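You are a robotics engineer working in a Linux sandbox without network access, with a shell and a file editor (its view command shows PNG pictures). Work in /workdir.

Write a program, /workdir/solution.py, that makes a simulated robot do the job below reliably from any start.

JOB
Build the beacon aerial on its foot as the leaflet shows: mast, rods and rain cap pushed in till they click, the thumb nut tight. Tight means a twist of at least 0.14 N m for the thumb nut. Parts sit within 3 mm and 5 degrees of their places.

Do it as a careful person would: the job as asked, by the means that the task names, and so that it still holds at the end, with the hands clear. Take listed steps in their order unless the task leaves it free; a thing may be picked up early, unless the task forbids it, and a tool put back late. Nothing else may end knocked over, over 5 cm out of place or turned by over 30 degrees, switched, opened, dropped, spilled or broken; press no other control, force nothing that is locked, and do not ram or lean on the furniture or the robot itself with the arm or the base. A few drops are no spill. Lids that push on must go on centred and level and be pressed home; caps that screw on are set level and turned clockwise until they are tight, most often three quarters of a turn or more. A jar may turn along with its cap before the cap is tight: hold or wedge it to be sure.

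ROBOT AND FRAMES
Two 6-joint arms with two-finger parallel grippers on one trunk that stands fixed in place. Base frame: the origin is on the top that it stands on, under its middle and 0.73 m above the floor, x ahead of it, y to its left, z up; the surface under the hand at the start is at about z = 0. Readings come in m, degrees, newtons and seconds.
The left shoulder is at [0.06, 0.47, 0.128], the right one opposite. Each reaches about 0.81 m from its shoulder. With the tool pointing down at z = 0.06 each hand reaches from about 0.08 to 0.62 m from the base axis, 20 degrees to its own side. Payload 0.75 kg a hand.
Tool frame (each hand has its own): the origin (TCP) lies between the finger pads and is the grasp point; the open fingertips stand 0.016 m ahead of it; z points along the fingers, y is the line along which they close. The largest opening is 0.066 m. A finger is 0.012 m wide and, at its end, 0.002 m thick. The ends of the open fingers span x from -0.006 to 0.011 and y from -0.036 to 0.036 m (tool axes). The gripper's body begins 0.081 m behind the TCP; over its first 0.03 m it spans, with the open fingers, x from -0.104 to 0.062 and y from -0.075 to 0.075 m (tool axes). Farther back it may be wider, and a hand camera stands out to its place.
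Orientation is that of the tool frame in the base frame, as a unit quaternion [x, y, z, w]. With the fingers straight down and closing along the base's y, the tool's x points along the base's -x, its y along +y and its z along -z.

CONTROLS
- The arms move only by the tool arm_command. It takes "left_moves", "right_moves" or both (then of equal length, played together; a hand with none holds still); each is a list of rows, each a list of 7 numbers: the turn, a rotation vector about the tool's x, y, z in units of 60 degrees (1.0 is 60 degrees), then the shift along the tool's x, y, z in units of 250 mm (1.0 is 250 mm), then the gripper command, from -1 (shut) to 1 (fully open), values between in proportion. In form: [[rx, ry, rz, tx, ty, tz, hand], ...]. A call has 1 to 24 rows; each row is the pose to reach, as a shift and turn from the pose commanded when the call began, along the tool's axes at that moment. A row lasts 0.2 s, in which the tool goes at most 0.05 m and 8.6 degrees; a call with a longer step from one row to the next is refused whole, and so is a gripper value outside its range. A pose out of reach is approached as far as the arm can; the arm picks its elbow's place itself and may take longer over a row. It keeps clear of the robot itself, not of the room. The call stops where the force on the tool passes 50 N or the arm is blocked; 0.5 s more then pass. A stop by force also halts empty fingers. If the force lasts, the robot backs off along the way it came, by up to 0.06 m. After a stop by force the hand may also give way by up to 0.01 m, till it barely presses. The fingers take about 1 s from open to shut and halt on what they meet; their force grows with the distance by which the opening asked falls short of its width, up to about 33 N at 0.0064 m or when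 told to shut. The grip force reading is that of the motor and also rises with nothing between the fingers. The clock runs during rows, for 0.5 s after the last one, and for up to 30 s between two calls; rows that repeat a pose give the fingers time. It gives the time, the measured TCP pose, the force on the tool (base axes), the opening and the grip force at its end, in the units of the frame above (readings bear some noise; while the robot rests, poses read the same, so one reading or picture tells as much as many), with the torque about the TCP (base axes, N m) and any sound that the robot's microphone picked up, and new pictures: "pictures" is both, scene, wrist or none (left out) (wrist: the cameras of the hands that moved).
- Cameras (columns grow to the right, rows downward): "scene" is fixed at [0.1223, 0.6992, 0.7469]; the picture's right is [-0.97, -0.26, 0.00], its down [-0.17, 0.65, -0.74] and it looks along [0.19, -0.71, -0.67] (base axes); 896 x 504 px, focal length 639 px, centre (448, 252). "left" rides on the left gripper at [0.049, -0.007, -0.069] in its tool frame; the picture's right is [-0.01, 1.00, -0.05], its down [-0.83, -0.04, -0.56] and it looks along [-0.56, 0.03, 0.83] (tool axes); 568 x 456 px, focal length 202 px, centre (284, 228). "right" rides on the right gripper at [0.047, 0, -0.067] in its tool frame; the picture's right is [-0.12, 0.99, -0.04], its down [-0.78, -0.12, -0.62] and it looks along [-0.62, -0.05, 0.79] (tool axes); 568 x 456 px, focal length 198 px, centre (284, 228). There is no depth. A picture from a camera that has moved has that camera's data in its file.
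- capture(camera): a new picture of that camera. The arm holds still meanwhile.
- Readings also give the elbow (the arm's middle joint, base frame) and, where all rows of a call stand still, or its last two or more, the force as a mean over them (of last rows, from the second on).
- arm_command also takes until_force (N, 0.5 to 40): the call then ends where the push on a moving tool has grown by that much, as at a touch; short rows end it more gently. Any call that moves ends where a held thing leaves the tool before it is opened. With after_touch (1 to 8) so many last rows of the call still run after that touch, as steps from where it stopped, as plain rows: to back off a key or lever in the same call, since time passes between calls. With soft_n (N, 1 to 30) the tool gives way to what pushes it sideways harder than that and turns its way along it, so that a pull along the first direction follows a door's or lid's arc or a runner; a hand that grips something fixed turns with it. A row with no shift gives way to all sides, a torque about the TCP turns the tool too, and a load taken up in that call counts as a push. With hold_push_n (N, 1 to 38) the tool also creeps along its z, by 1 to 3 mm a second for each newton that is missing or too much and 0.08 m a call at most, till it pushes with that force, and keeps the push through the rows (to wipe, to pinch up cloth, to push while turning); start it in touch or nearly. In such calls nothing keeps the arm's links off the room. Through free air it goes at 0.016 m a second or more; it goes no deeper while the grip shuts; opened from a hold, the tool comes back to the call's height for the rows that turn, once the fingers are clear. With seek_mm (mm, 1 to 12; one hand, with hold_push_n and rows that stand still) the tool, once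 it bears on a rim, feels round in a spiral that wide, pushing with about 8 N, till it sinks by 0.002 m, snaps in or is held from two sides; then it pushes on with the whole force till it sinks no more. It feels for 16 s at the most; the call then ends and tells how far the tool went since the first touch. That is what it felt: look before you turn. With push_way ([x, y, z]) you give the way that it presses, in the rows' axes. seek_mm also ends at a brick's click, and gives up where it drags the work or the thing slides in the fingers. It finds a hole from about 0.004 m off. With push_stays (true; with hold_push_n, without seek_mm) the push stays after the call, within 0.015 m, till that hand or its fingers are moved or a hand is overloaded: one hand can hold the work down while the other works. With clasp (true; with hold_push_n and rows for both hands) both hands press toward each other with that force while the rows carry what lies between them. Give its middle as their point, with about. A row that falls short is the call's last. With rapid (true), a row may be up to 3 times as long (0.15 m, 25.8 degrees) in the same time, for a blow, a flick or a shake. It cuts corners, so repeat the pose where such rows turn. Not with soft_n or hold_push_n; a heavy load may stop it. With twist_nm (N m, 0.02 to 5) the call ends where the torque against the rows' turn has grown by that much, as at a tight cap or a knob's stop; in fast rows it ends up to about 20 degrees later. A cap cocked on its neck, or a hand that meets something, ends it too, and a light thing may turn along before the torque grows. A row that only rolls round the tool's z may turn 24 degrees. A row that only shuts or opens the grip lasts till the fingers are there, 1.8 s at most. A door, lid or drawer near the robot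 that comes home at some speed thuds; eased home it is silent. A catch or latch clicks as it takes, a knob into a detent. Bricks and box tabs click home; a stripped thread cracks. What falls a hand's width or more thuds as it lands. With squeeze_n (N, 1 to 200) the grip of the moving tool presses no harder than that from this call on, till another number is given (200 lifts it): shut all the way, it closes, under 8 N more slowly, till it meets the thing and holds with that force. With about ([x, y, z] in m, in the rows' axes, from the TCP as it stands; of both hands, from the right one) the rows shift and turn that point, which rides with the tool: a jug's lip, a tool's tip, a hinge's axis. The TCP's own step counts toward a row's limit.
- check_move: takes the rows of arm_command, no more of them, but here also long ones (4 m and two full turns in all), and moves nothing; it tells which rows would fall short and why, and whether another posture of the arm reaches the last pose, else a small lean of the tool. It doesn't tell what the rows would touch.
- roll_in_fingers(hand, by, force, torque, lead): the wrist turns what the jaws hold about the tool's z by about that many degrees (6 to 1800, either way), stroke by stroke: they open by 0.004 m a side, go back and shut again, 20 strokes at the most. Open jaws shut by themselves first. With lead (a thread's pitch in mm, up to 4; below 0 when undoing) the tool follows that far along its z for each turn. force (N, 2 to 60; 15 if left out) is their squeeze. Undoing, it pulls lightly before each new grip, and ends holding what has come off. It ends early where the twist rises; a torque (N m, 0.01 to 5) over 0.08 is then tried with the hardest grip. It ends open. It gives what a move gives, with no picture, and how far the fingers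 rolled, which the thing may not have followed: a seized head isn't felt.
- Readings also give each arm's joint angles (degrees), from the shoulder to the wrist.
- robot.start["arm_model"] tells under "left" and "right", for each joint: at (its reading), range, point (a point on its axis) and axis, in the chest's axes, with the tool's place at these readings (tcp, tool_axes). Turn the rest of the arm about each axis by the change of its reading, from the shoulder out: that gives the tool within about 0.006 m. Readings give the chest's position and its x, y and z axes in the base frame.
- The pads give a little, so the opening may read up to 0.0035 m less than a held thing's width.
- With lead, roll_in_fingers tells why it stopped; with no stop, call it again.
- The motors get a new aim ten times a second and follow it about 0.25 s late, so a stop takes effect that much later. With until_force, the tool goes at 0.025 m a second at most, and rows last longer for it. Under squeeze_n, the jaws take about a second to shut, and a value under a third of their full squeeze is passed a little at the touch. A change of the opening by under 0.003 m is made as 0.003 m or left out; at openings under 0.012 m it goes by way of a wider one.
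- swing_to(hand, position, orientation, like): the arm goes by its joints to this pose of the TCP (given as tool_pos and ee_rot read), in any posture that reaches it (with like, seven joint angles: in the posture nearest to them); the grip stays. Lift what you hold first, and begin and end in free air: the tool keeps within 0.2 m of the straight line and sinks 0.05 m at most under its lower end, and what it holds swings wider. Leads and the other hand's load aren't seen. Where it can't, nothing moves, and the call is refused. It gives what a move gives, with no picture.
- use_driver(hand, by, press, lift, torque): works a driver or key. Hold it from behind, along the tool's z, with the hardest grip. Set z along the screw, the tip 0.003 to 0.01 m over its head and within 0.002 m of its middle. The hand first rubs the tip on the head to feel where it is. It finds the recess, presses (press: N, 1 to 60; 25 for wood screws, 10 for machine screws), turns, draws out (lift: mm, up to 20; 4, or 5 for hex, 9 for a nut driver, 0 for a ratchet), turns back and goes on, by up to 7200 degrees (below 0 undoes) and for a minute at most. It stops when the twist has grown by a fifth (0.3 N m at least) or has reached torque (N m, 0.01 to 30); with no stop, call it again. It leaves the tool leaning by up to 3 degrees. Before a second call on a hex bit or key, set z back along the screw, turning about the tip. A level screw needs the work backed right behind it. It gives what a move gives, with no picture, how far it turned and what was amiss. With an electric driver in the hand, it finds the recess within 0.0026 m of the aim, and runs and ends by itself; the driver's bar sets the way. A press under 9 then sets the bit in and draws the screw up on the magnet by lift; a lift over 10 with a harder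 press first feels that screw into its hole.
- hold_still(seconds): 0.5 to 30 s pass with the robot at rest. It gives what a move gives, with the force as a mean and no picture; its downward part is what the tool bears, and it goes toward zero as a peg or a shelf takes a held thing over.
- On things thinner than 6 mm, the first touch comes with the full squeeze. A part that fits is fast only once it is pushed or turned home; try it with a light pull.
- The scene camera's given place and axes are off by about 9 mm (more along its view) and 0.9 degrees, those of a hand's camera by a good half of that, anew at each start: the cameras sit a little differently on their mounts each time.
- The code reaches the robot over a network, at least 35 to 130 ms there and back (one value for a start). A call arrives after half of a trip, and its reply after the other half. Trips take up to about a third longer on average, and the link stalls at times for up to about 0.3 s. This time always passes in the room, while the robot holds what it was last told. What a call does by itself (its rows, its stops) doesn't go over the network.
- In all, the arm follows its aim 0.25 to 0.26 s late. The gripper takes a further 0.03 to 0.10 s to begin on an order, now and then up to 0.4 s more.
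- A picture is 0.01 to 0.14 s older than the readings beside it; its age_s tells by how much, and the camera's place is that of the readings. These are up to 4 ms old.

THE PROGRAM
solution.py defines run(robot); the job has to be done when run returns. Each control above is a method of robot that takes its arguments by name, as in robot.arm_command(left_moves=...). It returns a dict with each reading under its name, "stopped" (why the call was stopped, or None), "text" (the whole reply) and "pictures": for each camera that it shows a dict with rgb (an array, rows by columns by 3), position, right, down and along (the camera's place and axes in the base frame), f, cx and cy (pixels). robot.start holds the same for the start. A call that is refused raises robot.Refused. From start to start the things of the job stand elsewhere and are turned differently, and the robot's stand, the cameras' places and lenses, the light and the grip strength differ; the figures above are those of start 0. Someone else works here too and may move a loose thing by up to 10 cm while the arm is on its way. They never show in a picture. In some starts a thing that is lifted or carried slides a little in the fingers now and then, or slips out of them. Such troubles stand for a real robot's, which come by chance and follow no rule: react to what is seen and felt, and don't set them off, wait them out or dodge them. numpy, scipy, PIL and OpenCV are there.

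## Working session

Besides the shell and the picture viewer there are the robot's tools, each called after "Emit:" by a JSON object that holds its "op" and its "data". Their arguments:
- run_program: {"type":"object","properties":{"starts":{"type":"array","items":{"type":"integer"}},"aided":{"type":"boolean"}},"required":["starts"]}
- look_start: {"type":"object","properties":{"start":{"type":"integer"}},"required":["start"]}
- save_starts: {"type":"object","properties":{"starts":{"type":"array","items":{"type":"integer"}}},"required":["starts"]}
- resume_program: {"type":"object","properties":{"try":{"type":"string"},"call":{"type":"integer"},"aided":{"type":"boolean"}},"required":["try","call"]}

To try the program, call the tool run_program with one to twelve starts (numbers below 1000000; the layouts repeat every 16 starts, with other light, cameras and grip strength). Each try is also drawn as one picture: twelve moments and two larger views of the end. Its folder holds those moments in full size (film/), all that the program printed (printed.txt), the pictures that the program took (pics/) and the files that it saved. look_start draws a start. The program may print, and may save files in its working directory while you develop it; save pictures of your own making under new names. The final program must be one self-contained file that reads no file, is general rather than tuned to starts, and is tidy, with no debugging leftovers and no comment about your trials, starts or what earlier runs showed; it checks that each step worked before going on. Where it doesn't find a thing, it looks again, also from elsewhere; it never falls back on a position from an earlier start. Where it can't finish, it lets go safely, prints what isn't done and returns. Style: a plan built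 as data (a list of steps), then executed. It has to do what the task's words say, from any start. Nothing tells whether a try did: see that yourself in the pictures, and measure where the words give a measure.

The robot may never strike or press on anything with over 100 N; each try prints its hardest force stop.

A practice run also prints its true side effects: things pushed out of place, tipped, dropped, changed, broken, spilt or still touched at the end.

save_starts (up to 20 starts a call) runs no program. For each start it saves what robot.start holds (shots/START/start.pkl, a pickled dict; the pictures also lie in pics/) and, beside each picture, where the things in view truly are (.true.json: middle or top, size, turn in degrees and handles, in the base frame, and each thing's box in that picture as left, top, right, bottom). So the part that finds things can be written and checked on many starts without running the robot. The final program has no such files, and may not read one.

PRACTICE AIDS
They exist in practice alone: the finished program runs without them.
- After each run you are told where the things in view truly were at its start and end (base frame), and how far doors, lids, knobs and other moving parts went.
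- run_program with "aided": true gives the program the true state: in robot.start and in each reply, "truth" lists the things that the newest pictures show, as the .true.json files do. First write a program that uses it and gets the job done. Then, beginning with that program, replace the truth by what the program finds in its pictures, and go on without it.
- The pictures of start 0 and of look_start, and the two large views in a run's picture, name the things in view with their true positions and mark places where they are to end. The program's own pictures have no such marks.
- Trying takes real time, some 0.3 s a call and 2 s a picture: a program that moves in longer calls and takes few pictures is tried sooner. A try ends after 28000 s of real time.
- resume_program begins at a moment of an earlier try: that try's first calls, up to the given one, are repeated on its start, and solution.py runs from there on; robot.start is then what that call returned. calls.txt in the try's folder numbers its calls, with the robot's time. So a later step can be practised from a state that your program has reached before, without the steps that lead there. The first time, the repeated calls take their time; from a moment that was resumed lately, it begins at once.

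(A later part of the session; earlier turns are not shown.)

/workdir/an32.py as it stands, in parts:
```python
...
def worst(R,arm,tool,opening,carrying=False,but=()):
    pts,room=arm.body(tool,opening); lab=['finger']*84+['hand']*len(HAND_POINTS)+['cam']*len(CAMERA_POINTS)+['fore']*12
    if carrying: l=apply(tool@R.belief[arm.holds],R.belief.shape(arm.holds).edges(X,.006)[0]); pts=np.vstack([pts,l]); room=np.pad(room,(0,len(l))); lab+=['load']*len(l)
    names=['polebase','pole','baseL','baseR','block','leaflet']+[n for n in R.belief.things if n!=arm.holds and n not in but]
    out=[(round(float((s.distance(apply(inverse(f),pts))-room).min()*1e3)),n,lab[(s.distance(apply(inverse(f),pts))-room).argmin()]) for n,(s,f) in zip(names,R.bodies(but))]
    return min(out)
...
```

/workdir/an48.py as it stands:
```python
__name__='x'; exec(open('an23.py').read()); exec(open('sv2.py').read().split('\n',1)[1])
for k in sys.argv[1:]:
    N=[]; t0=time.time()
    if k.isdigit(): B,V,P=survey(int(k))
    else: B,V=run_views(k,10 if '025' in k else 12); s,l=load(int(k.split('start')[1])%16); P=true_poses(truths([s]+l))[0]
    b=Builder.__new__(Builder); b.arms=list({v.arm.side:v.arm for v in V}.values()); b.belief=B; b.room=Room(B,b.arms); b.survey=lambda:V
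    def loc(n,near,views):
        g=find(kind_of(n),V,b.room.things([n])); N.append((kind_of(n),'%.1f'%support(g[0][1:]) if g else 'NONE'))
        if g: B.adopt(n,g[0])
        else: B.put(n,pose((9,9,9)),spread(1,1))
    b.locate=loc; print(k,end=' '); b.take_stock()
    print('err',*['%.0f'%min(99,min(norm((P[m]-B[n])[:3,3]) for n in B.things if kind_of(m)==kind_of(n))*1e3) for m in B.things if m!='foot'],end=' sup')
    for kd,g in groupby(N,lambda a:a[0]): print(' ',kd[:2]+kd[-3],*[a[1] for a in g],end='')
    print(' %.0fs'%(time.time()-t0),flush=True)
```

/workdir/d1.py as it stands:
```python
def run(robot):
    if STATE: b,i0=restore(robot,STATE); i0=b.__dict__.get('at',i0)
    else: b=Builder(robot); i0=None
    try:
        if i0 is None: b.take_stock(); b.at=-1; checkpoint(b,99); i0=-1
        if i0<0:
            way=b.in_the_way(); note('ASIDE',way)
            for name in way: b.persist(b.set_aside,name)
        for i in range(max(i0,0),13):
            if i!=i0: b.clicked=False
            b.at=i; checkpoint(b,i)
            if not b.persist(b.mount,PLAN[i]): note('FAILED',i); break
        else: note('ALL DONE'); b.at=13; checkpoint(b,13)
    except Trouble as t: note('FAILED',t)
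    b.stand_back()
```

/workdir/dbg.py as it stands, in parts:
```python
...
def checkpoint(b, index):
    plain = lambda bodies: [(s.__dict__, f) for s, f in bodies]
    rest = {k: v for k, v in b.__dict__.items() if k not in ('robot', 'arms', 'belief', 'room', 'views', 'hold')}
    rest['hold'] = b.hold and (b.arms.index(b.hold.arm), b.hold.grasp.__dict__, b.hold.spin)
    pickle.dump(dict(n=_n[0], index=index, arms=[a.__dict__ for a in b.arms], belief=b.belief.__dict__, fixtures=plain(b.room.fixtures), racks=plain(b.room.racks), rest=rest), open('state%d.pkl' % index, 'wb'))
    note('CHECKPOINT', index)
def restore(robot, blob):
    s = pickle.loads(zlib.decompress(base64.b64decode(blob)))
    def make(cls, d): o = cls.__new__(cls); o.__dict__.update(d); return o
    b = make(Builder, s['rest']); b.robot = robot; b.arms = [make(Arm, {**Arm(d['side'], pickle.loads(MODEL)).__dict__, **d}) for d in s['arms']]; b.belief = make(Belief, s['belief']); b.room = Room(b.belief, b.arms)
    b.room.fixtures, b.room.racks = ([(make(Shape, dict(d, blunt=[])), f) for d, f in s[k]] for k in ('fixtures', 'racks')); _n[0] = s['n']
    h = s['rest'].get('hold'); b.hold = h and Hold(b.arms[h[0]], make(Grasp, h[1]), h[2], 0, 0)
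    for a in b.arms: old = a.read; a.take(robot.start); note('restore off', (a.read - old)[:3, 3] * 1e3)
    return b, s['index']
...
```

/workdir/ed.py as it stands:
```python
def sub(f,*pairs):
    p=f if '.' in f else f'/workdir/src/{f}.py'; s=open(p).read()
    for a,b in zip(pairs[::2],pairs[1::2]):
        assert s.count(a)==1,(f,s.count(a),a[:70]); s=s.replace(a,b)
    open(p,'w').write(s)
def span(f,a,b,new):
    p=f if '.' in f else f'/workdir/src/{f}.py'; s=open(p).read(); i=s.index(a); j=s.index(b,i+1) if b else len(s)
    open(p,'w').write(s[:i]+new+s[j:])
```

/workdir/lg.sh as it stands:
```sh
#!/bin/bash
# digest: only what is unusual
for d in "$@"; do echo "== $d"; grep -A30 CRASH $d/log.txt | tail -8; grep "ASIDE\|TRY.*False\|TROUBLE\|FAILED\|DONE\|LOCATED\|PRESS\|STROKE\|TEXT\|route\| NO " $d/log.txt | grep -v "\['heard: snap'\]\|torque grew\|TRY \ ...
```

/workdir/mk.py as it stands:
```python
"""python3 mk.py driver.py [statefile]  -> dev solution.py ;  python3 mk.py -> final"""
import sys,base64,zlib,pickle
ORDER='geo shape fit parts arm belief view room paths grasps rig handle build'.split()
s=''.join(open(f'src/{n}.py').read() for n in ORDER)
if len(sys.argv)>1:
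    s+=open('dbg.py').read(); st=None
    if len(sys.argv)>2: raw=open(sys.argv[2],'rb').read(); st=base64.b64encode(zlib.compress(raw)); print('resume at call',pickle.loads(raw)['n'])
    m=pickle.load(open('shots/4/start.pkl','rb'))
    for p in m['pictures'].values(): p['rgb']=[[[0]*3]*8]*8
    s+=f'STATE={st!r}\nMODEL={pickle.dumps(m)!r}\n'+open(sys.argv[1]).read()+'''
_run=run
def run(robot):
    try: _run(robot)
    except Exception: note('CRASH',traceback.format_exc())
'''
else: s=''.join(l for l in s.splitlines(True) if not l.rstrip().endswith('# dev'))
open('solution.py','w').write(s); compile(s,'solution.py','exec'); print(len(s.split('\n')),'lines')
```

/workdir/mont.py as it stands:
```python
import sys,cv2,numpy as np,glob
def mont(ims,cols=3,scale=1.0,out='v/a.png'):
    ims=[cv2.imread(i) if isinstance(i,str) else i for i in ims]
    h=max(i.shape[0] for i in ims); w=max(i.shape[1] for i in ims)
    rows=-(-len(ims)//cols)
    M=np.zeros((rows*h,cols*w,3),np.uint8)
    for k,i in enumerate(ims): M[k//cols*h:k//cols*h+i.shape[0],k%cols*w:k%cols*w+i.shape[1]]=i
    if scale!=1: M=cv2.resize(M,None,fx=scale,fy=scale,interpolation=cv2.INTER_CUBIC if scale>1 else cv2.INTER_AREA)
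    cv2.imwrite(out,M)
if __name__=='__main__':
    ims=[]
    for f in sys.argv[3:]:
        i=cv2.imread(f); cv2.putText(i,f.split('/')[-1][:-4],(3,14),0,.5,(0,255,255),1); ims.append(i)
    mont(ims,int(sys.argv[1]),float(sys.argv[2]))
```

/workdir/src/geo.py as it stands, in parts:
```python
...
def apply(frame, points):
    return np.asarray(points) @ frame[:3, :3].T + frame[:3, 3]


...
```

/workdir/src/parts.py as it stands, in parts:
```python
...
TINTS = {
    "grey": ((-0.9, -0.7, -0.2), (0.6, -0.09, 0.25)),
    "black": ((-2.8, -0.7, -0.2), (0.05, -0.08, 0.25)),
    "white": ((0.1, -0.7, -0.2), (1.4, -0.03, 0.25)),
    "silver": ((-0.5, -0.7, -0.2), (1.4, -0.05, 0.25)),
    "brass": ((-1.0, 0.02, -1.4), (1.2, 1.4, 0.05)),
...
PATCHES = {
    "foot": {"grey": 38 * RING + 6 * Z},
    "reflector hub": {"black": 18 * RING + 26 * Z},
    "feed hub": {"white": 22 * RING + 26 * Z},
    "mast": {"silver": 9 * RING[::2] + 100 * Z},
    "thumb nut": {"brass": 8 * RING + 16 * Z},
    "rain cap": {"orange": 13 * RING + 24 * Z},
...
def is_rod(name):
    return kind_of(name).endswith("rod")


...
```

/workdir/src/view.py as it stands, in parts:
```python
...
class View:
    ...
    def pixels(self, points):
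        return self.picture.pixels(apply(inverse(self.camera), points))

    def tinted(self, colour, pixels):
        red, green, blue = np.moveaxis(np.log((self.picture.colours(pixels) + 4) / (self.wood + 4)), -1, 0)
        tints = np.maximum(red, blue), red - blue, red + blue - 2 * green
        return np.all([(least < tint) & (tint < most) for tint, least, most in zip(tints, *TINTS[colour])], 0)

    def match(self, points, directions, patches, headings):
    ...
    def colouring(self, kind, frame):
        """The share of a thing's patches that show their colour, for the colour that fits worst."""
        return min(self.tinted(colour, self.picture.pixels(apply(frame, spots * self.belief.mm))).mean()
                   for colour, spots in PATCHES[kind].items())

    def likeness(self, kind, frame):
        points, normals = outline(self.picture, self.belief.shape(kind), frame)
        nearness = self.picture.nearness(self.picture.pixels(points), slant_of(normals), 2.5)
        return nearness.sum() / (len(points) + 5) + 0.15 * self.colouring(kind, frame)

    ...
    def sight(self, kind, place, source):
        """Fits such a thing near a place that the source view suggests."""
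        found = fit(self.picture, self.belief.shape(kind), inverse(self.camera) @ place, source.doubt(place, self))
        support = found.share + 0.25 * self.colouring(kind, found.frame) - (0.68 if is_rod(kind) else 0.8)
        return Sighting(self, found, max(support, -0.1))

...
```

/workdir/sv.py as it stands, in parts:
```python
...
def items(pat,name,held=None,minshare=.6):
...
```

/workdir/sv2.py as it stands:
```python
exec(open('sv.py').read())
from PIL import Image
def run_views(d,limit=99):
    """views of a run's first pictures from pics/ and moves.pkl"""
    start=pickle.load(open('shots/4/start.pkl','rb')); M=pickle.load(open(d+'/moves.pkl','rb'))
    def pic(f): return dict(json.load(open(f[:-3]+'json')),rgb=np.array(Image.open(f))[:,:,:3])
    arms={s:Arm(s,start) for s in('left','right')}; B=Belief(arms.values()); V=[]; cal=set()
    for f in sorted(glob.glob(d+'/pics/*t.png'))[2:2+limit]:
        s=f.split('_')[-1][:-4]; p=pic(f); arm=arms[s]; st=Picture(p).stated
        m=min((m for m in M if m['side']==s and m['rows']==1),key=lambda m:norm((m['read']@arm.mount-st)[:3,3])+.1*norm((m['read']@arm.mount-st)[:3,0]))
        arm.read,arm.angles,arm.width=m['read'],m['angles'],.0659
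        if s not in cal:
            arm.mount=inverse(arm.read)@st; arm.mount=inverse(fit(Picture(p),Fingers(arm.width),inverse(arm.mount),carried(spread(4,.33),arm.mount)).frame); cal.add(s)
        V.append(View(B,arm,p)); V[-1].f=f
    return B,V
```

View /workdir/v/a.png

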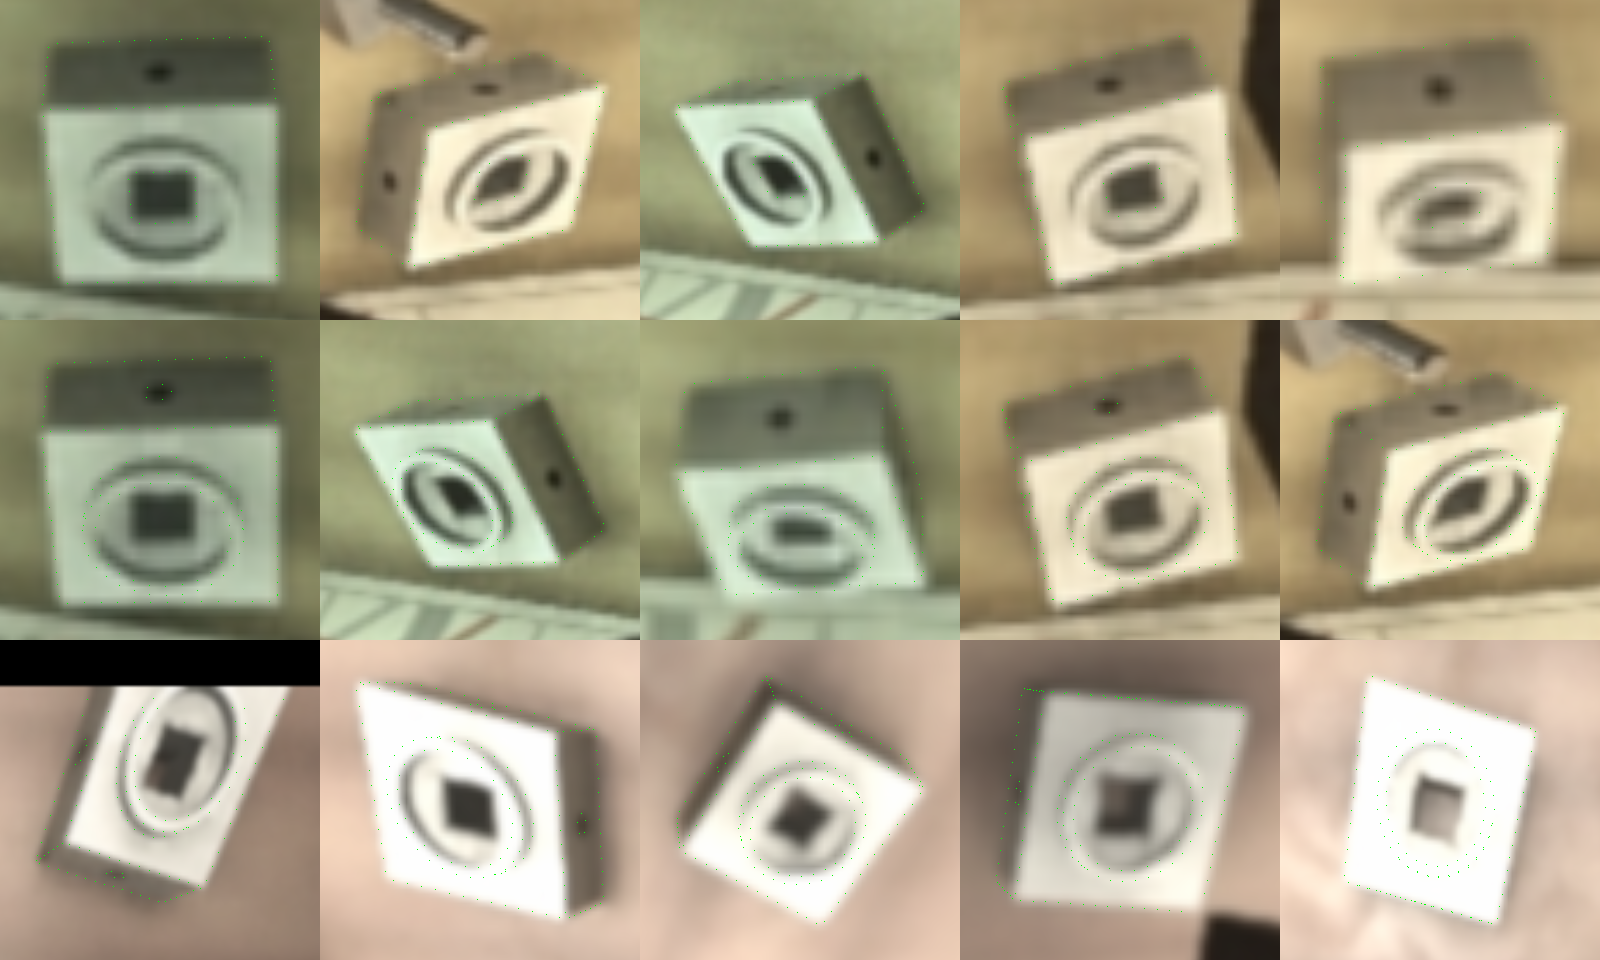

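```bash
cd /workdir && python3 - <<'EOF'
from ed import *
sub('view','''        return np.all([(least < tint) & (tint < most) for tint, least, most in zip(tints, *TINTS[colour])], 0)
''','''        ranges = [TINTS[each] for each in colour.split(" or ")]
        return np.any([((least < tints) & (tints < most)).all(-1) for least, most in ranges], 0)
''','tints = np.maximum(red, blue), red - blue, red + blue - 2 * green','tints = np.stack([np.maximum(red, blue), red - blue, red + blue - 2 * green], -1)',
'''        """The share of a thing's patches that show their colour, for the colour that fits worst."""
        return min(self.tinted(colour, self.picture.pixels(apply(frame, spots * self.belief.mm))).mean()
                   for colour, spots in PATCHES[kind].items())
''','''        """The share of a thing's patches that show their colour."""
        return np.mean([self.tinted(colour, self.picture.pixels(apply(frame, spots * self.belief.mm))).mean()
                        for colour, spots in PATCHES[kind].items()])
''','0.15 * self.colouring','0.35 * self.colouring','found.share + 0.25 * self.colouring(kind, found.frame) - (0.68 if is_rod(kind) else 0.8)','found.share - 0.6 * (1 - self.colouring(kind, found.frame)) - (0.43 if is_rod(kind) else 0.55)')
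sub('parts','"thumb nut": {"brass":','"thumb nut": {"brass or white":')
sub('dbg.py',"racks=plain(b.room.racks),","racks=plain(b.room.racks), leaflet=plain(b.room.leaflet),","b.room.fixtures, b.room.racks =","b.room.fixtures, b.room.racks, b.room.leaflet =","('fixtures', 'racks')","('fixtures', 'racks', 'leaflet')")
sub('lg.sh','LOCATED','LOCATED\\|CLOSER')
EOF
(python3 an48.py 0 1 2 3 4 5 6 7 runs/025_start5 > /tmp/a.txt 2>&1 & python3 an48.py 8 9 10 11 12 13 14 15 runs/025_start10 > /tmp/b.txt 2>&1; wait); cat /tmp/a.txt /tmp/b.txt | sed 's/foo.*reh/ reh/'
```

```text
0 err 3 3 4 3 3 2 2 2 2 3 2 3 1 sup   reh 1.3  feh 0.1  thn 1.8  rac 2.1 40s
1 err 8 11 11 10 10 10 7 8 8 8 9 8 9 sup   reh 1.1  feh 0.6  thn 0.2  rac 1.8 36s
2 err 7 5 4 6 6 8 9 9 9 6 6 7 6 sup   reh 0.2  feh 0.9  thn 0.2  rac 2.2 40s
3 err 5 4 5 5 6 6 6 4 8 3 3 4 4 sup   reh 0.8  feh 1.0  thn 0.8  rac 1.5 37s
4 err 1 3 2 4 2 2 2 2 2 1 1 2 1 sup   reh 1.8  feh 0.6  thn 1.7  rac 2.5 37s
5 err 4 42 4 5 3 5 4 5 6 2 6 2 3 sup   reh 1.1  feh 0.3  thn 1.3  rac 3.4 37s
6 err 4 4 5 5 4 5 4 5 11 4 5 4 3 sup   reh 2.6  feh 1.1  thn 0.8  rac 2.4 38s
7 err 3 4 4 4 4 4 2 1 4 3 2 3 2 sup   reh 1.4  feh 0.8  thn 1.5  rac 2.0 37s
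runs/025_start5 err 3 6 2 2 6 4 4 4 5 2 5 1 3 sup   reh 0.7  feh 0.3  thn 0.6  rac 2.1 32s
8 err 5 8 7 6 7 7 0 1 39 1 6 4 6 sup   reh 0.5  feh 0.8  thn 0.0  rac 3.1 38s
9 err 6 3 2 3 2 5 5 6 6 5 3 3 5 sup   reh 1.1  feh 0.9  thn 1.7  rac 1.7 35s
10 err 3 4 4 3 4 3 3 3 3 3 4 3 3 sup   reh 0.4  feh 0.7  thn 0.4  rac 2.5 36s
11 err 5 8 9 8 8 5 5 4 3 7 7 6 5 sup   reh 1.5  feh 2.1  thn 1.2  rac 1.2 37s
12 err 9 3 4 4 6 6 7 7 7 7 4 5 7 sup   reh 1.9  feh 1.8  thn 2.2  rac 1.7 38s
13 err 4 1 2 2 4 4 4 5 38 4 3 3 5 sup   reh 1.9  feh 1.6  thn 0.6  rac 2.1 37s
14 err 4 6 8 6 6 5 4 4 4 5 5 6 6 sup   reh 3.1  feh 0.5  thn 1.3  rac 2.5 35s
15 err 2 1 1 1 1 2 1 2 2 0 1 1 1 sup   reh 1.5  feh 0.8  thn 1.9  rac 1.2 37s
runs/025_start10 err 4 4 4 3 3 2 3 2 3 3 3 4 3 sup   reh 0.0  feh 0.4  thn 0.5  rac 2.1 29s
```

```bash
cd /workdir && cp -r src old/src_026 && python3 mk.py d1.py
```

```text
1775 lines
```

Emit:
{"op": "run_program", "data": {"starts": [18,5,22,23,24,41,10,27,60,29,30,31], "aided": true}}

```text
start 18: the simulator could not run this start; take another

start 5: the program ran to its end; ended at 278 s after 118 calls; force stops 0; side effects: none; picture: runs/028_start5/film.png
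truly, at the start (base frame, m): reflector hub middle [0.432, 0.194, 0.009], turned -63.0 degrees; feed hub middle [0.467, -0.227, 0.012], turned -68.0 degrees; aerial mast middle [0.45, -0.044, 0.076], turned -73.0 degrees; reflector rod middle [0.216, 0.399, 0.02], turned -63.0 degrees; reflector rod middle [0.234, 0.363, 0.02], turned -63.0 degrees; reflector rod middle [0.252, 0.328, 0.02], turned -63.0 degrees; reflector rod middle [0.271, 0.293, 0.02], turned -63.0 degrees; dipole rod middle [0.283, -0.228, 0.02], turned -115.0 degrees; dipole rod middle [0.266, -0.263, 0.02], turned -115.0 degrees; dipole rod middle [0.249, -0.299, 0.02], turned -115.0 degrees; dipole rod middle [0.232, -0.335, 0.02], turned -115.0 degrees; thumb nut middle [0.258, 0.159, 0.004], turned -116.0 degrees; rain cap middle [0.273, -0.039, 0.011], turned 28.0 degrees; mast block middle [0.45, -0.044, 0.007], turned -82.0 degrees; reflector rod rack middle [0.253, 0.351, 0.008], turned -63.0 degrees; dipole rod rack middle [0.277, -0.29, 0.008], turned -115.0 degrees
truly, at the end (base frame, m): reflector hub middle [0.432, 0.194, 0.009], turned -63.0 degrees; feed hub middle [0.467, -0.227, 0.012], turned -68.0 degrees; aerial mast middle [0.45, -0.044, 0.076], turned -73.0 degrees; reflector rod middle [0.216, 0.399, 0.02], turned -63.0 degrees; reflector rod middle [0.234, 0.363, 0.02], turned -63.0 degrees; reflector rod middle [0.252, 0.328, 0.02], turned -63.0 degrees; reflector rod middle [0.271, 0.293, 0.02], turned -63.0 degrees; dipole rod middle [0.283, -0.228, 0.02], turned -115.0 degrees; dipole rod middle [0.266, -0.263, 0.02], turned -115.0 degrees; dipole rod middle [0.249, -0.299, 0.02], turned -115.0 degrees; dipole rod middle [0.232, -0.335, 0.02], turned -115.0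 degrees; thumb nut middle [0.258, 0.159, 0.004], turned -116.0 degrees; rain cap middle [0.273, -0.039, 0.011], turned 28.0 degrees; reflector rod rack middle [0.253, 0.351, 0.008], turned -63.0 degrees; dipole rod rack middle [0.277, -0.29, 0.008], turned -115.0 degrees

start 22: the program ran to its end; ended at 157 s after 74 calls; force stops 0; side effects: none; picture: runs/028_start22/film.png
truly, at the start (base frame, m): reflector hub middle [0.36, -0.137, 0.005], turned -26.0 degrees; feed hub middle [0.339, -0.323, 0.008], turned 107.0 degrees; aerial mast middle [0.291, -0.248, 0.07], turned 99.0 degrees; reflector rod middle [0.289, 0.258, 0.015], turned -117.0 degrees; reflector rod middle [0.272, 0.224, 0.015], turned -117.0 degrees; reflector rod middle [0.255, 0.189, 0.015], turned -117.0 degrees; reflector rod middle [0.237, 0.155, 0.015], turned -117.0 degrees; dipole rod middle [0.143, -0.225, 0.015], turned -69.0 degrees; dipole rod middle [0.156, -0.261, 0.015], turned -69.0 degrees; dipole rod middle [0.17, -0.297, 0.015], turned -69.0 degrees; dipole rod middle [0.183, -0.333, 0.015], turned -69.0 degrees; thumb nut middle [0.18, -0.047, 0.0], turned 126.0 degrees; rain cap middle [0.228, 0.036, 0.007], turned 164.0 degrees; reflector rod rack middle [0.273, 0.201, 0.004], turned -117.0 degrees; mast block middle [0.291, -0.248, 0.003], turned -90.0 degrees; dipole rod rack middle [0.182, -0.271, 0.004], turned -69.0 degrees
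truly, at the end (base frame, m): reflector hub middle [0.36, -0.137, 0.005], turned -26.0 degrees; feed hub middle [0.339, -0.323, 0.008], turned 107.0 degrees; aerial mast middle [0.291, -0.248, 0.07], turned 99.0 degrees; reflector rod middle [0.289, 0.258, 0.015], turned -117.0 degrees; reflector rod middle [0.272, 0.224, 0.015], turned -117.0 degrees; reflector rod middle [0.255, 0.189, 0.015], turned -117.0 degrees; reflector rod middle [0.237, 0.155, 0.015], turned -117.0 degrees; dipole rod middle [0.143, -0.225, 0.015], turned -69.0 degrees; dipole rod middle [0.156, -0.261, 0.015], turned -69.0 degrees; dipole rod middle [0.17, -0.297, 0.015], turned -69.0 degrees; dipole rod middle [0.183, -0.333, 0.015], turned -69.0 degrees; thumb nut middle [0.18, -0.047, 0.0], turned 126.0 degrees; rain cap middle [0.228, 0.036, 0.007], turned 164.0 degrees; dipole rod rack middle [0.182, -0.271, 0.004], turned -69.0 degrees; mast block middle [0.291, -0.248, 0.003], turned -90.0 degrees; reflector rod rack middle [0.273, 0.201, 0.004], turned -117.0 degrees

start 23: the program ran to its end; ended at 1602 s after 899 calls; force stops 0; side effects: none; picture: runs/028_start23/film.png
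truly, at the start (base frame, m): reflector hub middle [0.439, 0.253, 0.012], turned 141.0 degrees; feed hub middle [0.433, -0.111, 0.015], turned 162.0 degrees; aerial mast middle [0.44, -0.27, 0.076], turned 124.0 degrees; reflector rod middle [0.228, 0.281, 0.022], turned -50.0 degrees; reflector rod middle [0.252, 0.252, 0.022], turned -50.0 degrees; reflector rod middle [0.276, 0.223, 0.022], turned -50.0 degrees; reflector rod middle [0.3, 0.194, 0.022], turned -50.0 degrees; dipole rod middle [0.227, -0.266, 0.022], turned -47.0 degrees; dipole rod middle [0.253, -0.294, 0.022], turned -47.0 degrees; dipole rod middle [0.279, -0.321, 0.022], turned -47.0 degrees; dipole rod middle [0.305, -0.348, 0.022], turned -47.0 degrees; thumb nut middle [0.46, 0.028, 0.007], turned 19.0 degrees; rain cap middle [0.249, 0.026, 0.014], turned 18.0 degrees; reflector rod rack middle [0.272, 0.245, 0.012], turned -50.0 degrees; mast block middle [0.44, -0.27, 0.01], turned -56.0 degrees; dipole rod rack middle [0.281, -0.294, 0.012], turned -47.0 degrees
truly, at the end (base frame, m): reflector hub middle [0.35, -0.009, 0.05], turned 50.0 degrees; feed hub middle [0.35, -0.009, 0.171], turned -131.0 degrees; aerial mast middle [0.35, -0.009, 0.13], turned -131.0 degrees; reflector rod middle [0.276, 0.052, 0.05], turned 50.0 degrees; reflector rod middle [0.411, 0.064, 0.05], turned -40.0 degrees; reflector rod middle [0.289, -0.083, 0.05], turned 140.0 degrees; reflector rod middle [0.424, -0.071, 0.05], turned -130.0 degrees; dipole rod middle [0.406, 0.056, 0.168], turned -41.0 degrees; dipole rod middle [0.285, 0.048, 0.168], turned 49.0 degrees; dipole rod middle [0.415, -0.066, 0.168], turned -131.0 degrees; dipole rod middle [0.293, -0.074, 0.168], turned 139.0 degrees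; thumb nut middle [0.35, -0.009, 0.188], turned -127.0 degrees; rain cap middle [0.35, -0.009, 0.195], turned 7.0 degrees; dipole rod rack middle [0.279, -0.293, 0.012], turned -47.0 degrees; reflector rod rack middle [0.269, 0.248, 0.012], turned -50.0 degrees; mast block middle [0.44, -0.27, 0.01], turned -56.0 degrees

start 24: the program ran to its end; ended at 1349 s after 718 calls; force stops 0; side effects: ba low is still touched; picture: runs/028_start24/film.png
truly, at the start (base frame, m): reflector hub middle [0.191, -0.344, 0.003], turned 147.0 degrees; feed hub middle [0.164, 0.08, 0.006], turned 32.0 degrees; aerial mast middle [0.342, -0.247, 0.068], turned 171.0 degrees; reflector rod middle [0.32, 0.163, 0.014], turned -93.0 degrees; reflector rod middle [0.318, 0.125, 0.014], turned -93.0 degrees; reflector rod middle [0.316, 0.087, 0.014], turned -93.0 degrees; reflector rod middle [0.313, 0.049, 0.014], turned -93.0 degrees; dipole rod middle [0.239, -0.405, 0.014], turned -91.0 degrees; dipole rod middle [0.238, -0.443, 0.014], turned -91.0 degrees; dipole rod middle [0.238, -0.482, 0.014], turned -91.0 degrees; dipole rod middle [0.237, -0.52, 0.014], turned -91.0 degrees; thumb nut middle [0.04, -0.159, -0.002], turned 121.0 degrees; rain cap middle [0.421, -0.003, 0.006], turned 34.0 degrees; dipole rod rack middle [0.27, -0.479, 0.003], turned -87.0 degrees; mast block middle [0.342, -0.247, 0.001], turned -107.0 degrees; leaflet middle [0.613, -0.131, 0.123], turned -86.0 degrees
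truly, at the end (base frame, m): reflector hub middle [-0.43, -0.066, 0.104], turned -70.0 degrees; feed hub middle [0.164, 0.08, 0.006], turned 32.0 degrees; aerial mast middle [0.116, 0.199, 0.06], turned -90.0 degrees; reflector rod middle [0.32, 0.163, 0.014], turned -93.0 degrees; reflector rod middle [0.318, 0.125, 0.014], turned -93.0 degrees; reflector rod middle [0.316, 0.087, 0.014], turned -93.0 degrees; reflector rod middle [0.313, 0.049, 0.014], turned -93.0 degrees; dipole rod middle [0.239, -0.405, 0.014], turned -91.0 degrees; dipole rod middle [0.238, -0.443, 0.014], turned -91.0 degrees; dipole rod middle [0.238, -0.482, 0.014], turned -91.0 degrees; dipole rod middle [0.237, -0.52, 0.014], turned -91.0 degrees; thumb nut middle [0.04, -0.159, -0.002], turned 121.0 degrees; rain cap middle [0.421, -0.003, 0.006], turned 34.0 degrees
Trouble: the reflector hub does not go in.
Trouble: there is no room to put the reflector hub down.
Trouble: there is no room to put the reflector hub down.
Trouble: there is no room to put the reflector hub down.
Trouble: there is no room to put the reflector hub down.
Trouble: there is no room to put the reflector hub down.
Trouble: there is no room to put the reflector hub down.
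Trouble: there is no room to put the reflector hub down.
Trouble: there is no room to put the reflector hub down.
Trouble: there is no room to put the reflector hub down.
Trouble: there is no room to put the reflector hub down.
Trouble: there is no room to put the reflector hub down.
Trouble: the right hand has no clear way.
Trouble: there is no room to put the reflector hub down.
Trouble: there is no room to put the reflector hub down.
Trouble: there is no room to put the reflector hub down.
Trouble: there is no room to put the reflector hub down.
Trouble: there is no room to put the reflector hub down.

start 41: the program did not end by itself; ended at 46 s after 26 calls; force stops 0; side effects: none; picture: runs/028_start41/film.png
truly, at the start (base frame, m): reflector hub middle [0.553, -0.141, 0.012], turned -30.0 degrees; feed hub middle [0.231, -0.1, 0.015], turned 35.0 degrees; aerial mast middle [0.485, -0.315, 0.076], turned -123.0 degrees; reflector rod middle [0.262, 0.182, 0.022], turned -54.0 degrees; reflector rod middle [0.284, 0.152, 0.022], turned -54.0 degrees; reflector rod middle [0.307, 0.121, 0.022], turned -54.0 degrees; reflector rod middle [0.329, 0.09, 0.022], turned -54.0 degrees; dipole rod middle [0.257, -0.309, 0.005], turned -91.0 degrees; dipole rod middle [0.257, -0.351, 0.022], turned -90.0 degrees; dipole rod middle [0.257, -0.389, 0.022], turned -90.0 degrees; dipole rod middle [0.257, -0.427, 0.022], turned -90.0 degrees; thumb nut middle [0.408, -0.035, 0.007], turned 143.0 degrees; rain cap middle [0.5, -0.037, 0.014], turned 24.0 degrees; reflector rod rack middle [0.304, 0.143, 0.011], turned -54.0 degrees; dipole rod rack middle [0.285, -0.394, 0.011], turned -93.0 degrees; mast block middle [0.485, -0.315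, 0.01], turned -42.0 degrees
truly, at the end (base frame, m): reflector hub middle [0.553, -0.141, 0.012], turned -30.0 degrees; feed hub middle [0.231, -0.1, 0.015], turned 35.0 degrees; aerial mast middle [0.485, -0.315, 0.076], turned -123.0 degrees; reflector rod middle [0.262, 0.182, 0.022], turned -54.0 degrees; reflector rod middle [0.284, 0.152, 0.022], turned -54.0 degrees; reflector rod middle [0.307, 0.121, 0.022], turned -54.0 degrees; reflector rod middle [0.329, 0.09, 0.022], turned -54.0 degrees; dipole rod middle [0.257, -0.309, 0.005], turned -91.0 degrees; dipole rod middle [0.257, -0.351, 0.022], turned -90.0 degrees; dipole rod middle [0.257, -0.389, 0.022], turned -90.0 degrees; dipole rod middle [0.257, -0.427, 0.022], turned -90.0 degrees; thumb nut middle [0.408, -0.035, 0.007], turned 143.0 degrees; rain cap middle [0.5, -0.037, 0.014], turned 24.0 degrees; dipole rod rack middle [0.285, -0.394, 0.011], turned -93.0 degrees; mast block middle [0.485, -0.315, 0.01], turned -42.0 degrees; reflector rod rack middle [0.304, 0.143, 0.011], turned -54.0 degrees

start 10: the simulator could not run this start; take another

start 27: the program ran to its end; ended at 1399 s after 796 calls; force stops 0; side effects: none; picture: runs/028_start27/film.png
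truly, at the start (base frame, m): reflector hub middle [0.485, -0.045, 0.011], turned 12.0 degrees; feed hub middle [0.368, 0.037, 0.014], turned 131.0 degrees; aerial mast middle [0.496, -0.256, 0.076], turned -38.0 degrees; reflector rod middle [0.335, 0.263, 0.022], turned -67.0 degrees; reflector rod middle [0.35, 0.228, 0.022], turned -67.0 degrees; reflector rod middle [0.365, 0.192, 0.022], turned -67.0 degrees; reflector rod middle [0.38, 0.157, 0.022], turned -67.0 degrees; dipole rod middle [0.19, -0.253, 0.022], turned -54.0 degrees; dipole rod middle [0.212, -0.284, 0.022], turned -54.0 degrees; dipole rod middle [0.235, -0.315, 0.022], turned -54.0 degrees; dipole rod middle [0.257, -0.346, 0.022], turned -54.0 degrees; thumb nut middle [0.286, -0.132, 0.007], turned -67.0 degrees; rain cap middle [0.203, -0.08, 0.014], turned -57.0 degrees; reflector rod rack middle [0.368, 0.214, 0.011], turned -67.0 degrees; dipole rod rack middle [0.24, -0.287, 0.011], turned -54.0 degrees; mast block middle [0.496, -0.256, 0.01], turned -131.0 degrees
truly, at the end (base frame, m): reflector hub middle [0.326, -0.07, 0.05], turned 138.0 degrees; feed hub middle [0.326, -0.07, 0.173], turned 137.0 degrees; aerial mast middle [0.326, -0.07, 0.131], turned 48.0 degrees; reflector rod middle [0.254, -0.005, 0.05], turned 48.0 degrees; reflector rod middle [0.391, 0.001, 0.05], turned -42.0 degrees; reflector rod middle [0.261, -0.142, 0.05], turned 138.0 degrees; reflector rod middle [0.398, -0.136, 0.05], turned -132.0 degrees; dipole rod middle [0.385, -0.006, 0.17], turned -43.0 degrees; dipole rod middle [0.261, -0.011, 0.17], turned 47.0 degrees; dipole rod middle [0.391, -0.129, 0.17], turned -133.0 degrees; dipole rod middle [0.267, -0.135, 0.17], turned 137.0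 degrees; thumb nut middle [0.326, -0.07, 0.19], turned 164.0 degrees; rain cap middle [0.326, -0.07, 0.197], turned 5.0 degrees; dipole rod rack middle [0.24, -0.287, 0.011], turned -54.0 degrees; reflector rod rack middle [0.365, 0.22, 0.011], turned -66.0 degrees; mast block middle [0.495, -0.257, 0.01], turned -130.0 degrees

start 60: the simulator could not run this start; take another

start 29: the program ran to its end; ended at 167 s after 67 calls; force stops 0; side effects: none; picture: runs/028_start29/film.png
truly, at the start (base frame, m): reflector hub middle [0.481, -0.021, 0.004], turned -144.0 degrees; feed hub middle [0.329, 0.134, 0.007], turned -93.0 degrees; aerial mast middle [0.387, -0.147, 0.069], turned 88.0 degrees; reflector rod middle [0.342, 0.378, 0.015], turned -116.0 degrees; reflector rod middle [0.325, 0.344, 0.015], turned -116.0 degrees; reflector rod middle [0.308, 0.31, 0.015], turned -116.0 degrees; reflector rod middle [0.29, 0.276, 0.015], turned -116.0 degrees; dipole rod middle [0.15, -0.226, 0.015], turned -108.0 degrees; dipole rod middle [0.138, -0.262, 0.015], turned -108.0 degrees; dipole rod middle [0.127, -0.298, 0.015], turned -108.0 degrees; dipole rod middle [0.115, -0.335, 0.015], turned -108.0 degrees; thumb nut middle [0.115, 0.041, 0.0], turned 114.0 degrees; rain cap middle [0.396, -0.302, 0.007], turned -83.0 degrees; reflector rod rack middle [0.333, 0.304, 0.004], turned -116.0 degrees; mast block middle [0.387, -0.147, 0.003], turned -92.0 degrees; dipole rod rack middle [0.152, -0.286, 0.004], turned -108.0 degrees
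truly, at the end (base frame, m): reflector hub middle [0.481, -0.021, 0.004], turned -144.0 degrees; feed hub middle [0.329, 0.134, 0.007], turned -93.0 degrees; aerial mast middle [0.387, -0.147, 0.069], turned 88.0 degrees; reflector rod middle [0.342, 0.378, 0.015], turned -116.0 degrees; reflector rod middle [0.325, 0.344, 0.015], turned -116.0 degrees; reflector rod middle [0.308, 0.31, 0.015], turned -116.0 degrees; reflector rod middle [0.29, 0.276, 0.015], turned -116.0 degrees; dipole rod middle [0.15, -0.226, 0.015], turned -108.0 degrees; dipole rod middle [0.138, -0.262, 0.015], turned -108.0 degrees; dipole rod middle [0.127, -0.298, 0.015], turned -108.0 degrees; dipole rod middle [0.115, -0.335, 0.015], turned -108.0 degrees; thumb nut middle [0.115, 0.041, 0.0], turned 114.0 degrees; rain cap middle [0.396, -0.302, 0.007], turned -83.0 degrees; reflector rod rack middle [0.333, 0.304, 0.004], turned -116.0 degrees; dipole rod rack middle [0.152, -0.286, 0.004], turned -108.0 degrees

start 30: the program ran to its end; ended at 161 s after 68 calls; force stops 0; side effects: none; picture: runs/028_start30/film.png
truly, at the start (base frame, m): reflector hub middle [0.296, 0.096, 0.007], turned -115.0 degrees; feed hub middle [0.482, -0.295, 0.01], turned 166.0 degrees; aerial mast middle [0.403, -0.229, 0.072], turned 80.0 degrees; reflector rod middle [0.101, 0.278, 0.01], turned -63.0 degrees; reflector rod middle [0.167, 0.27, 0.016], turned -63.0 degrees; reflector rod middle [0.185, 0.236, 0.015], turned -63.0 degrees; reflector rod middle [0.202, 0.201, 0.014], turned -63.0 degrees; dipole rod middle [0.258, -0.206, 0.018], turned -81.0 degrees; dipole rod middle [0.263, -0.244, 0.018], turned -81.0 degrees; dipole rod middle [0.269,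 -0.282, 0.018], turned -81.0 degrees; dipole rod middle [0.275, -0.321, 0.018], turned -81.0 degrees; thumb nut middle [0.435, 0.165, 0.002], turned 147.0 degrees; rain cap middle [0.445, -0.025, 0.01], turned 57.0 degrees; reflector rod rack middle [0.237, 0.273, 0.007], turned -56.0 degrees; dipole rod rack middle [0.287, -0.26, 0.007], turned -81.0 degrees; mast block middle [0.403, -0.229, 0.005], turned -109.0 degrees
truly, at the end (base frame, m): reflector hub middle [0.296, 0.096, 0.007], turned -115.0 degrees; feed hub middle [0.482, -0.295, 0.01], turned 166.0 degrees; aerial mast middle [0.403, -0.229, 0.072], turned 80.0 degrees; reflector rod middle [0.101, 0.278, 0.01], turned -63.0 degrees; reflector rod middle [0.167, 0.27, 0.016], turned -63.0 degrees; reflector rod middle [0.185, 0.236, 0.015], turned -63.0 degrees; reflector rod middle [0.202, 0.201, 0.014], turned -63.0 degrees; dipole rod middle [0.258, -0.206, 0.018], turned -81.0 degrees; dipole rod middle [0.263, -0.244, 0.018], turned -81.0 degrees; dipole rod middle [0.269, -0.282, 0.018], turned -81.0 degrees; dipole rod middle [0.275, -0.321, 0.018], turned -81.0 degrees; thumb nut middle [0.435, 0.165, 0.002], turned 147.0 degrees; rain cap middle [0.445, -0.025, 0.01], turned 57.0 degrees; reflector rod rack middle [0.237, 0.273, 0.007], turned -56.0 degrees; dipole rod rack middle [0.287, -0.26, 0.007], turned -81.0 degrees; mast block middle [0.403, -0.229, 0.005], turned -109.0 degrees

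start 31: the simulator could not run this start; take another
```

```bash
cd /workdir; free -m; df -h . | tail -1; ls runs | tail -14; N=14 ./lg.sh runs/028_start{5,22,23,24,41,27,29,30}; tail -3 runs/028_start41/printed.txt
```

```text
               total        used        free      shared  buff/cache   available
Mem:            3984         349        3635          13         227        3635
Swap:              0           0           0
/dev/vda        252G  5.3G   76G   7% /
025_start3
025_start5
028_start10
028_start18
028_start22
028_start23
028_start24
028_start27
028_start29
028_start30
028_start31
028_start41
028_start5
028_start60
== runs/028_start5
[26 48s] CLOSER reflector rod 2 [158.9 320.7  16.3] [np.float64(0.26), np.float64(0.19), np.float64(0.06)]
[33 77s] CLOSER reflector rod 3 [176.  286.4  19.3] [np.float64(0.18), np.float64(0.06)]
[64 134s] CLOSER reflector rod 3 [175.7 287.2  19.8] [np.float64(0.31), np.float64(0.14)]
[71 168s] CLOSER reflector rod 4 [140.  357.1  17.7] [np.float64(0.06)]
[102 237s] CLOSER reflector rod 4 [140.5 357.8   7.5] [np.float64(0.37)]
[109 256s] CLOSER reflector rod 4 [139.9 357.3  19.8] [np.float64(0.32)]
[115 271s] FAILED the reflector rod 4 is nowhere to be seen
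== runs/028_start22
[26 48s] CLOSER mast [ 291.2 -248.1   10.4] [np.float64(0.41), np.float64(-0.19), np.float64(-0.19)]
[32 67s] CLOSER reflector rod 4 [162.9 193.7  18.6] [np.float64(0.06)]
[64 132s] CLOSER reflector rod 4 [164.  191.4  19.4] []
[71 150s] FAILED the reflector rod 4 is nowhere to be seen
== runs/028_start23
[26 46s] CLOSER mast [688.2 -26.   21.7] [np.float64(-0.09), np.float64(-0.13)]
[52 101s] CLOSER mast [ 444.8 -269.4    6.1] []
[58 113s] CLOSER reflector rod 4 [194.2 199.2  19. ] [np.float64(0.38)]
[65 132s] CLOSER dipole rod 4 [ 255.7 -400.1   19.4] [np.float64(0.47)]
[72 146s] ASIDE ['feed hub', 'rain cap']
[302 551s] TRY reflector rod 3 (0, 0) gap 9.2 False
[321 577s] TEXT ['heard: snap', 'stopped in row 5 (left hand): the arm was blocked']
[543 925s] STROKE right -64 80 -1.918734856376908
[795 1441s] TRY dipole rod 3 (0, 0) gap 10.6 False
[814 1467s] TEXT ['heard: snap', 'stopped in row 5 (right hand): the arm was blocked']
[896 1594s] ALL DONE
== runs/028_start24
[26 43s] CLOSER dipole rod 1 [ 157.9 -520.9   17.4] [np.float64(0.24), np.float64(0.21), np.float64(0.14), np.float64(0.12)]
[32 74s] CLOSER dipole rod 2 [ 162.5 -444.2   17.6] [np.float64(0.21), np.float64(0.21), np.float64(0.12)]
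[38 84s] CLOSER dipole rod 3 [ 165.5 -406.3   15.1] [np.float64(0.27), np.float64(0.23)]
[44 102s] CLOSER dipole rod 4 [ 163.3 -443.8   17.6] [np.float64(0.21)]
[50 118s] CLOSER thumb nut [  45.6 -155.7   -4.3] [np.float64(0.25), np.float64(-0.33), np.float64(-0.33)]
[56 146s] ASIDE ['mast']
[89 214s]   track reflector hub NO 0.07/10 [-2.7  3.2  5. ] [ 1.5  0.1 -0.4] s 0.952
[89 214s] CLOSER reflector hub [ 192.7 -344.6   -0. ] []
[96 227s] LOCATED reflector hub [  98.5 -317.4    0.4] 0.67 was [ 192.7 -344.6   -0. ]
[100 238s] TEXT ["right hand out of reach, approached as far as the arm can: row 3 (row 3: the arm would meet the robot's body; short by 0.012 m and 0
[101 239s] TEXT ["right hand out of reach, approached as far as the arm can: row 1 (row 1: the arm would meet the robot's body; short by 0.009 m and 1
[102 240s] TEXT ["right hand out of reach, approached as far as the arm can: row 1 (row 1: the arm would meet the robot's body; short by 0.01 m and 0.
[104 242s] TEXT ["right hand out of reach, approached as far as the arm can: row 1 (row 1: the arm would meet the robot's body; short by 0.01 m and 0.
[105 243s] TEXT ["right hand out of reach, approached as far as the arm can: row 1 (row 1: the arm would meet the robot's body; short by 0.009 m and 0
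== runs/028_start41
== runs/028_start27
[26 46s] CLOSER reflector rod 4 [294.8 159.   17.1] [np.float64(0.3)]
[33 75s] CLOSER dipole rod 4 [ 198.  -393.2   20. ] [np.float64(0.4)]
[40 95s] ASIDE ['thumb nut']
[209 374s] TRY reflector rod 2 (0, 0) gap 11.9 False
[224 395s] TRY reflector rod 2 (0, 0) gap 12.1 False
[240 417s] TRY reflector rod 2 (0, 0) gap 12.1 False
[292 497s] TEXT ['stopped in row 5 (left hand): the arm was blocked']
[293 499s] TEXT ['stopped in row 8 (left hand): the arm was blocked']
[294 501s] TEXT ['stopped in row 8 (left hand): the arm was blocked']
[295 503s] TEXT ['heard: snap', 'stopped in row 8 (left hand): the arm was blocked']
[329 560s] TRY reflector rod 4 (0, 0) gap 11.1 False
[445 733s]   track mast NO 0.00/0 [0. 0. 0.] [0. 0. 0.] s 0.947
[483 798s] STROKE right -32 256 -0.6821628624470717
[793 1391s] ALL DONE
== runs/028_start29
[26 47s] CLOSER dipole rod 4 [  37.8 -310.3   20.7] [np.float64(-0.02)]
[58 132s] CLOSER dipole rod 4 [  38.3 -310.1   20.5] [np.float64(0.12)]
[64 156s] FAILED the dipole rod 4 is nowhere to be seen
== runs/028_start30
[26 46s] CLOSER reflector rod 4 [ 21.3 245.2  14.2] [np.float64(0.15)]
[58 124s] CLOSER reflector rod 4 [ 22.3 245.4  13.1] [np.float64(0.36)]
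[65 149s] FAILED the reflector rod 4 is nowhere to be seen
```

```bash
cd /workdir && ls runs/028_start18 runs/028_start41 runs/028_start10; tail -2 runs/028_start{18,10,31,60}/log.txt; dmesg 2>/dev/null | tail -5; /usr/bin/time -v python3 an48.py 3 2>&1 | grep "Maximum res"; python3 - <<'EOF'
import resource,sys
sys.argv=['x','3']; exec(open('/workdir/an48.py').read()); print(resource.getrusage(0).ru_maxrss/1024)
EOF
ls runs/028_start5/pics | grep png | tr '\n' ' '
```

```text
runs/028_start10:
log.txt
moves.pkl
pics
printed.txt
solution.py
state99.pkl

runs/028_start18:
log.txt
moves.pkl
pics
printed.txt
solution.py
state99.pkl

runs/028_start41:
calls.txt
film
film.png
log.txt
moves.pkl
pics
printed.txt
solution.py
3 err 5 4 5 5 6 6 6 4 8 3 3 4 4 sup  foo 2.5  maa 0.6  rer 0.8 0.8 0.8 0.5  dir 0.8 0.7 0.4 -0.0  reh 0.8  feh 1.0  thn 0.8  rac 1.5 37s
545.640625
000_left.png 000_right.png 000_scene.png 004_left.png 006_left.png 009_left.png 011_left.png 014_left.png 016_left.png 020_right.png 023_right.png 025_right.png 028_right.png 030_right.png 033_right.png 037_left.png 040_left.png 042_left.png 045_left.png 047_left.png 050_left.png 053_left.png 055_left.png 058_left.png 060_left.png 063_left.png 065_left.png 069_right.png 071_right.png 074_right.png 076_right.png 079_right.png 081_right.png 085_left.png 087_left.png 090_left.png 093_left.png 095_left.png 097_left.png 100_left.png 102_left.png 104_left.png 107_left.png 109_left.png 111_left.png 115_right.png 117_right.png 119_right.png 122_right.png 124_right.png 126_right.png 130_left.png 132_left.png 134_left.png 137_left.png 139_left.png 141_left.png tail: option used in invalid context -- 2
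```

```bash
cd /workdir && for k in 18 10 31 60; do tail -n1 runs/028_start$k/log.txt | cut -c1-100; ls -l --time-style=full-iso runs/028_start$k/{solution.py,log.txt} | cut -c35-60; done; for k in 5 22 23 24 41 27 29 30; do echo $k $(stat -c %y runs/028_start$k/{solution.py,log.txt} | cut -c12-19); done; rm -f v/a.png; python3 mont.py 3 1 runs/028_start5/pics/{130,132,134}_left.png $(ls runs/028_start22/pics/*t.png | tail -3) $(ls runs/028_start29/pics/*t.png | tail -3) $(ls runs/028_start30/pics/*t.png | tail -3)
```

```text
[26 46s] PLAN feed hub left -0.9 [475. 400.   0.]
7-01-04 15:29:39.334335034
7-01-04 15:17:22.035695050
[26 45s] CHECKPOINT 99
7-01-04 15:29:42.110335135
7-01-04 15:17:36.495396908
[26 47s]   found thumb nut [347.9  65.2 -13.3] 1.26 was [493.9  66.5   0. ]
7-01-04 15:20:41.082315361
7-01-04 15:17:41.468407392
[26 46s]   found reflector hub [396.4 123.6  -4. ] 2.36 was [ 159.4 -273.5   22.8]
7-01-04 15:20:37.930315246
7-01-04 15:17:59.454345740
5 15:17:35 15:31:42
22 15:17:21 15:29:40
23 15:17:21 15:56:55
24 15:17:54 15:52:35
41 15:17:56 15:17:57
27 15:17:21 15:53:21
29 15:17:41 15:30:21
30 15:18:00 15:30:20
```

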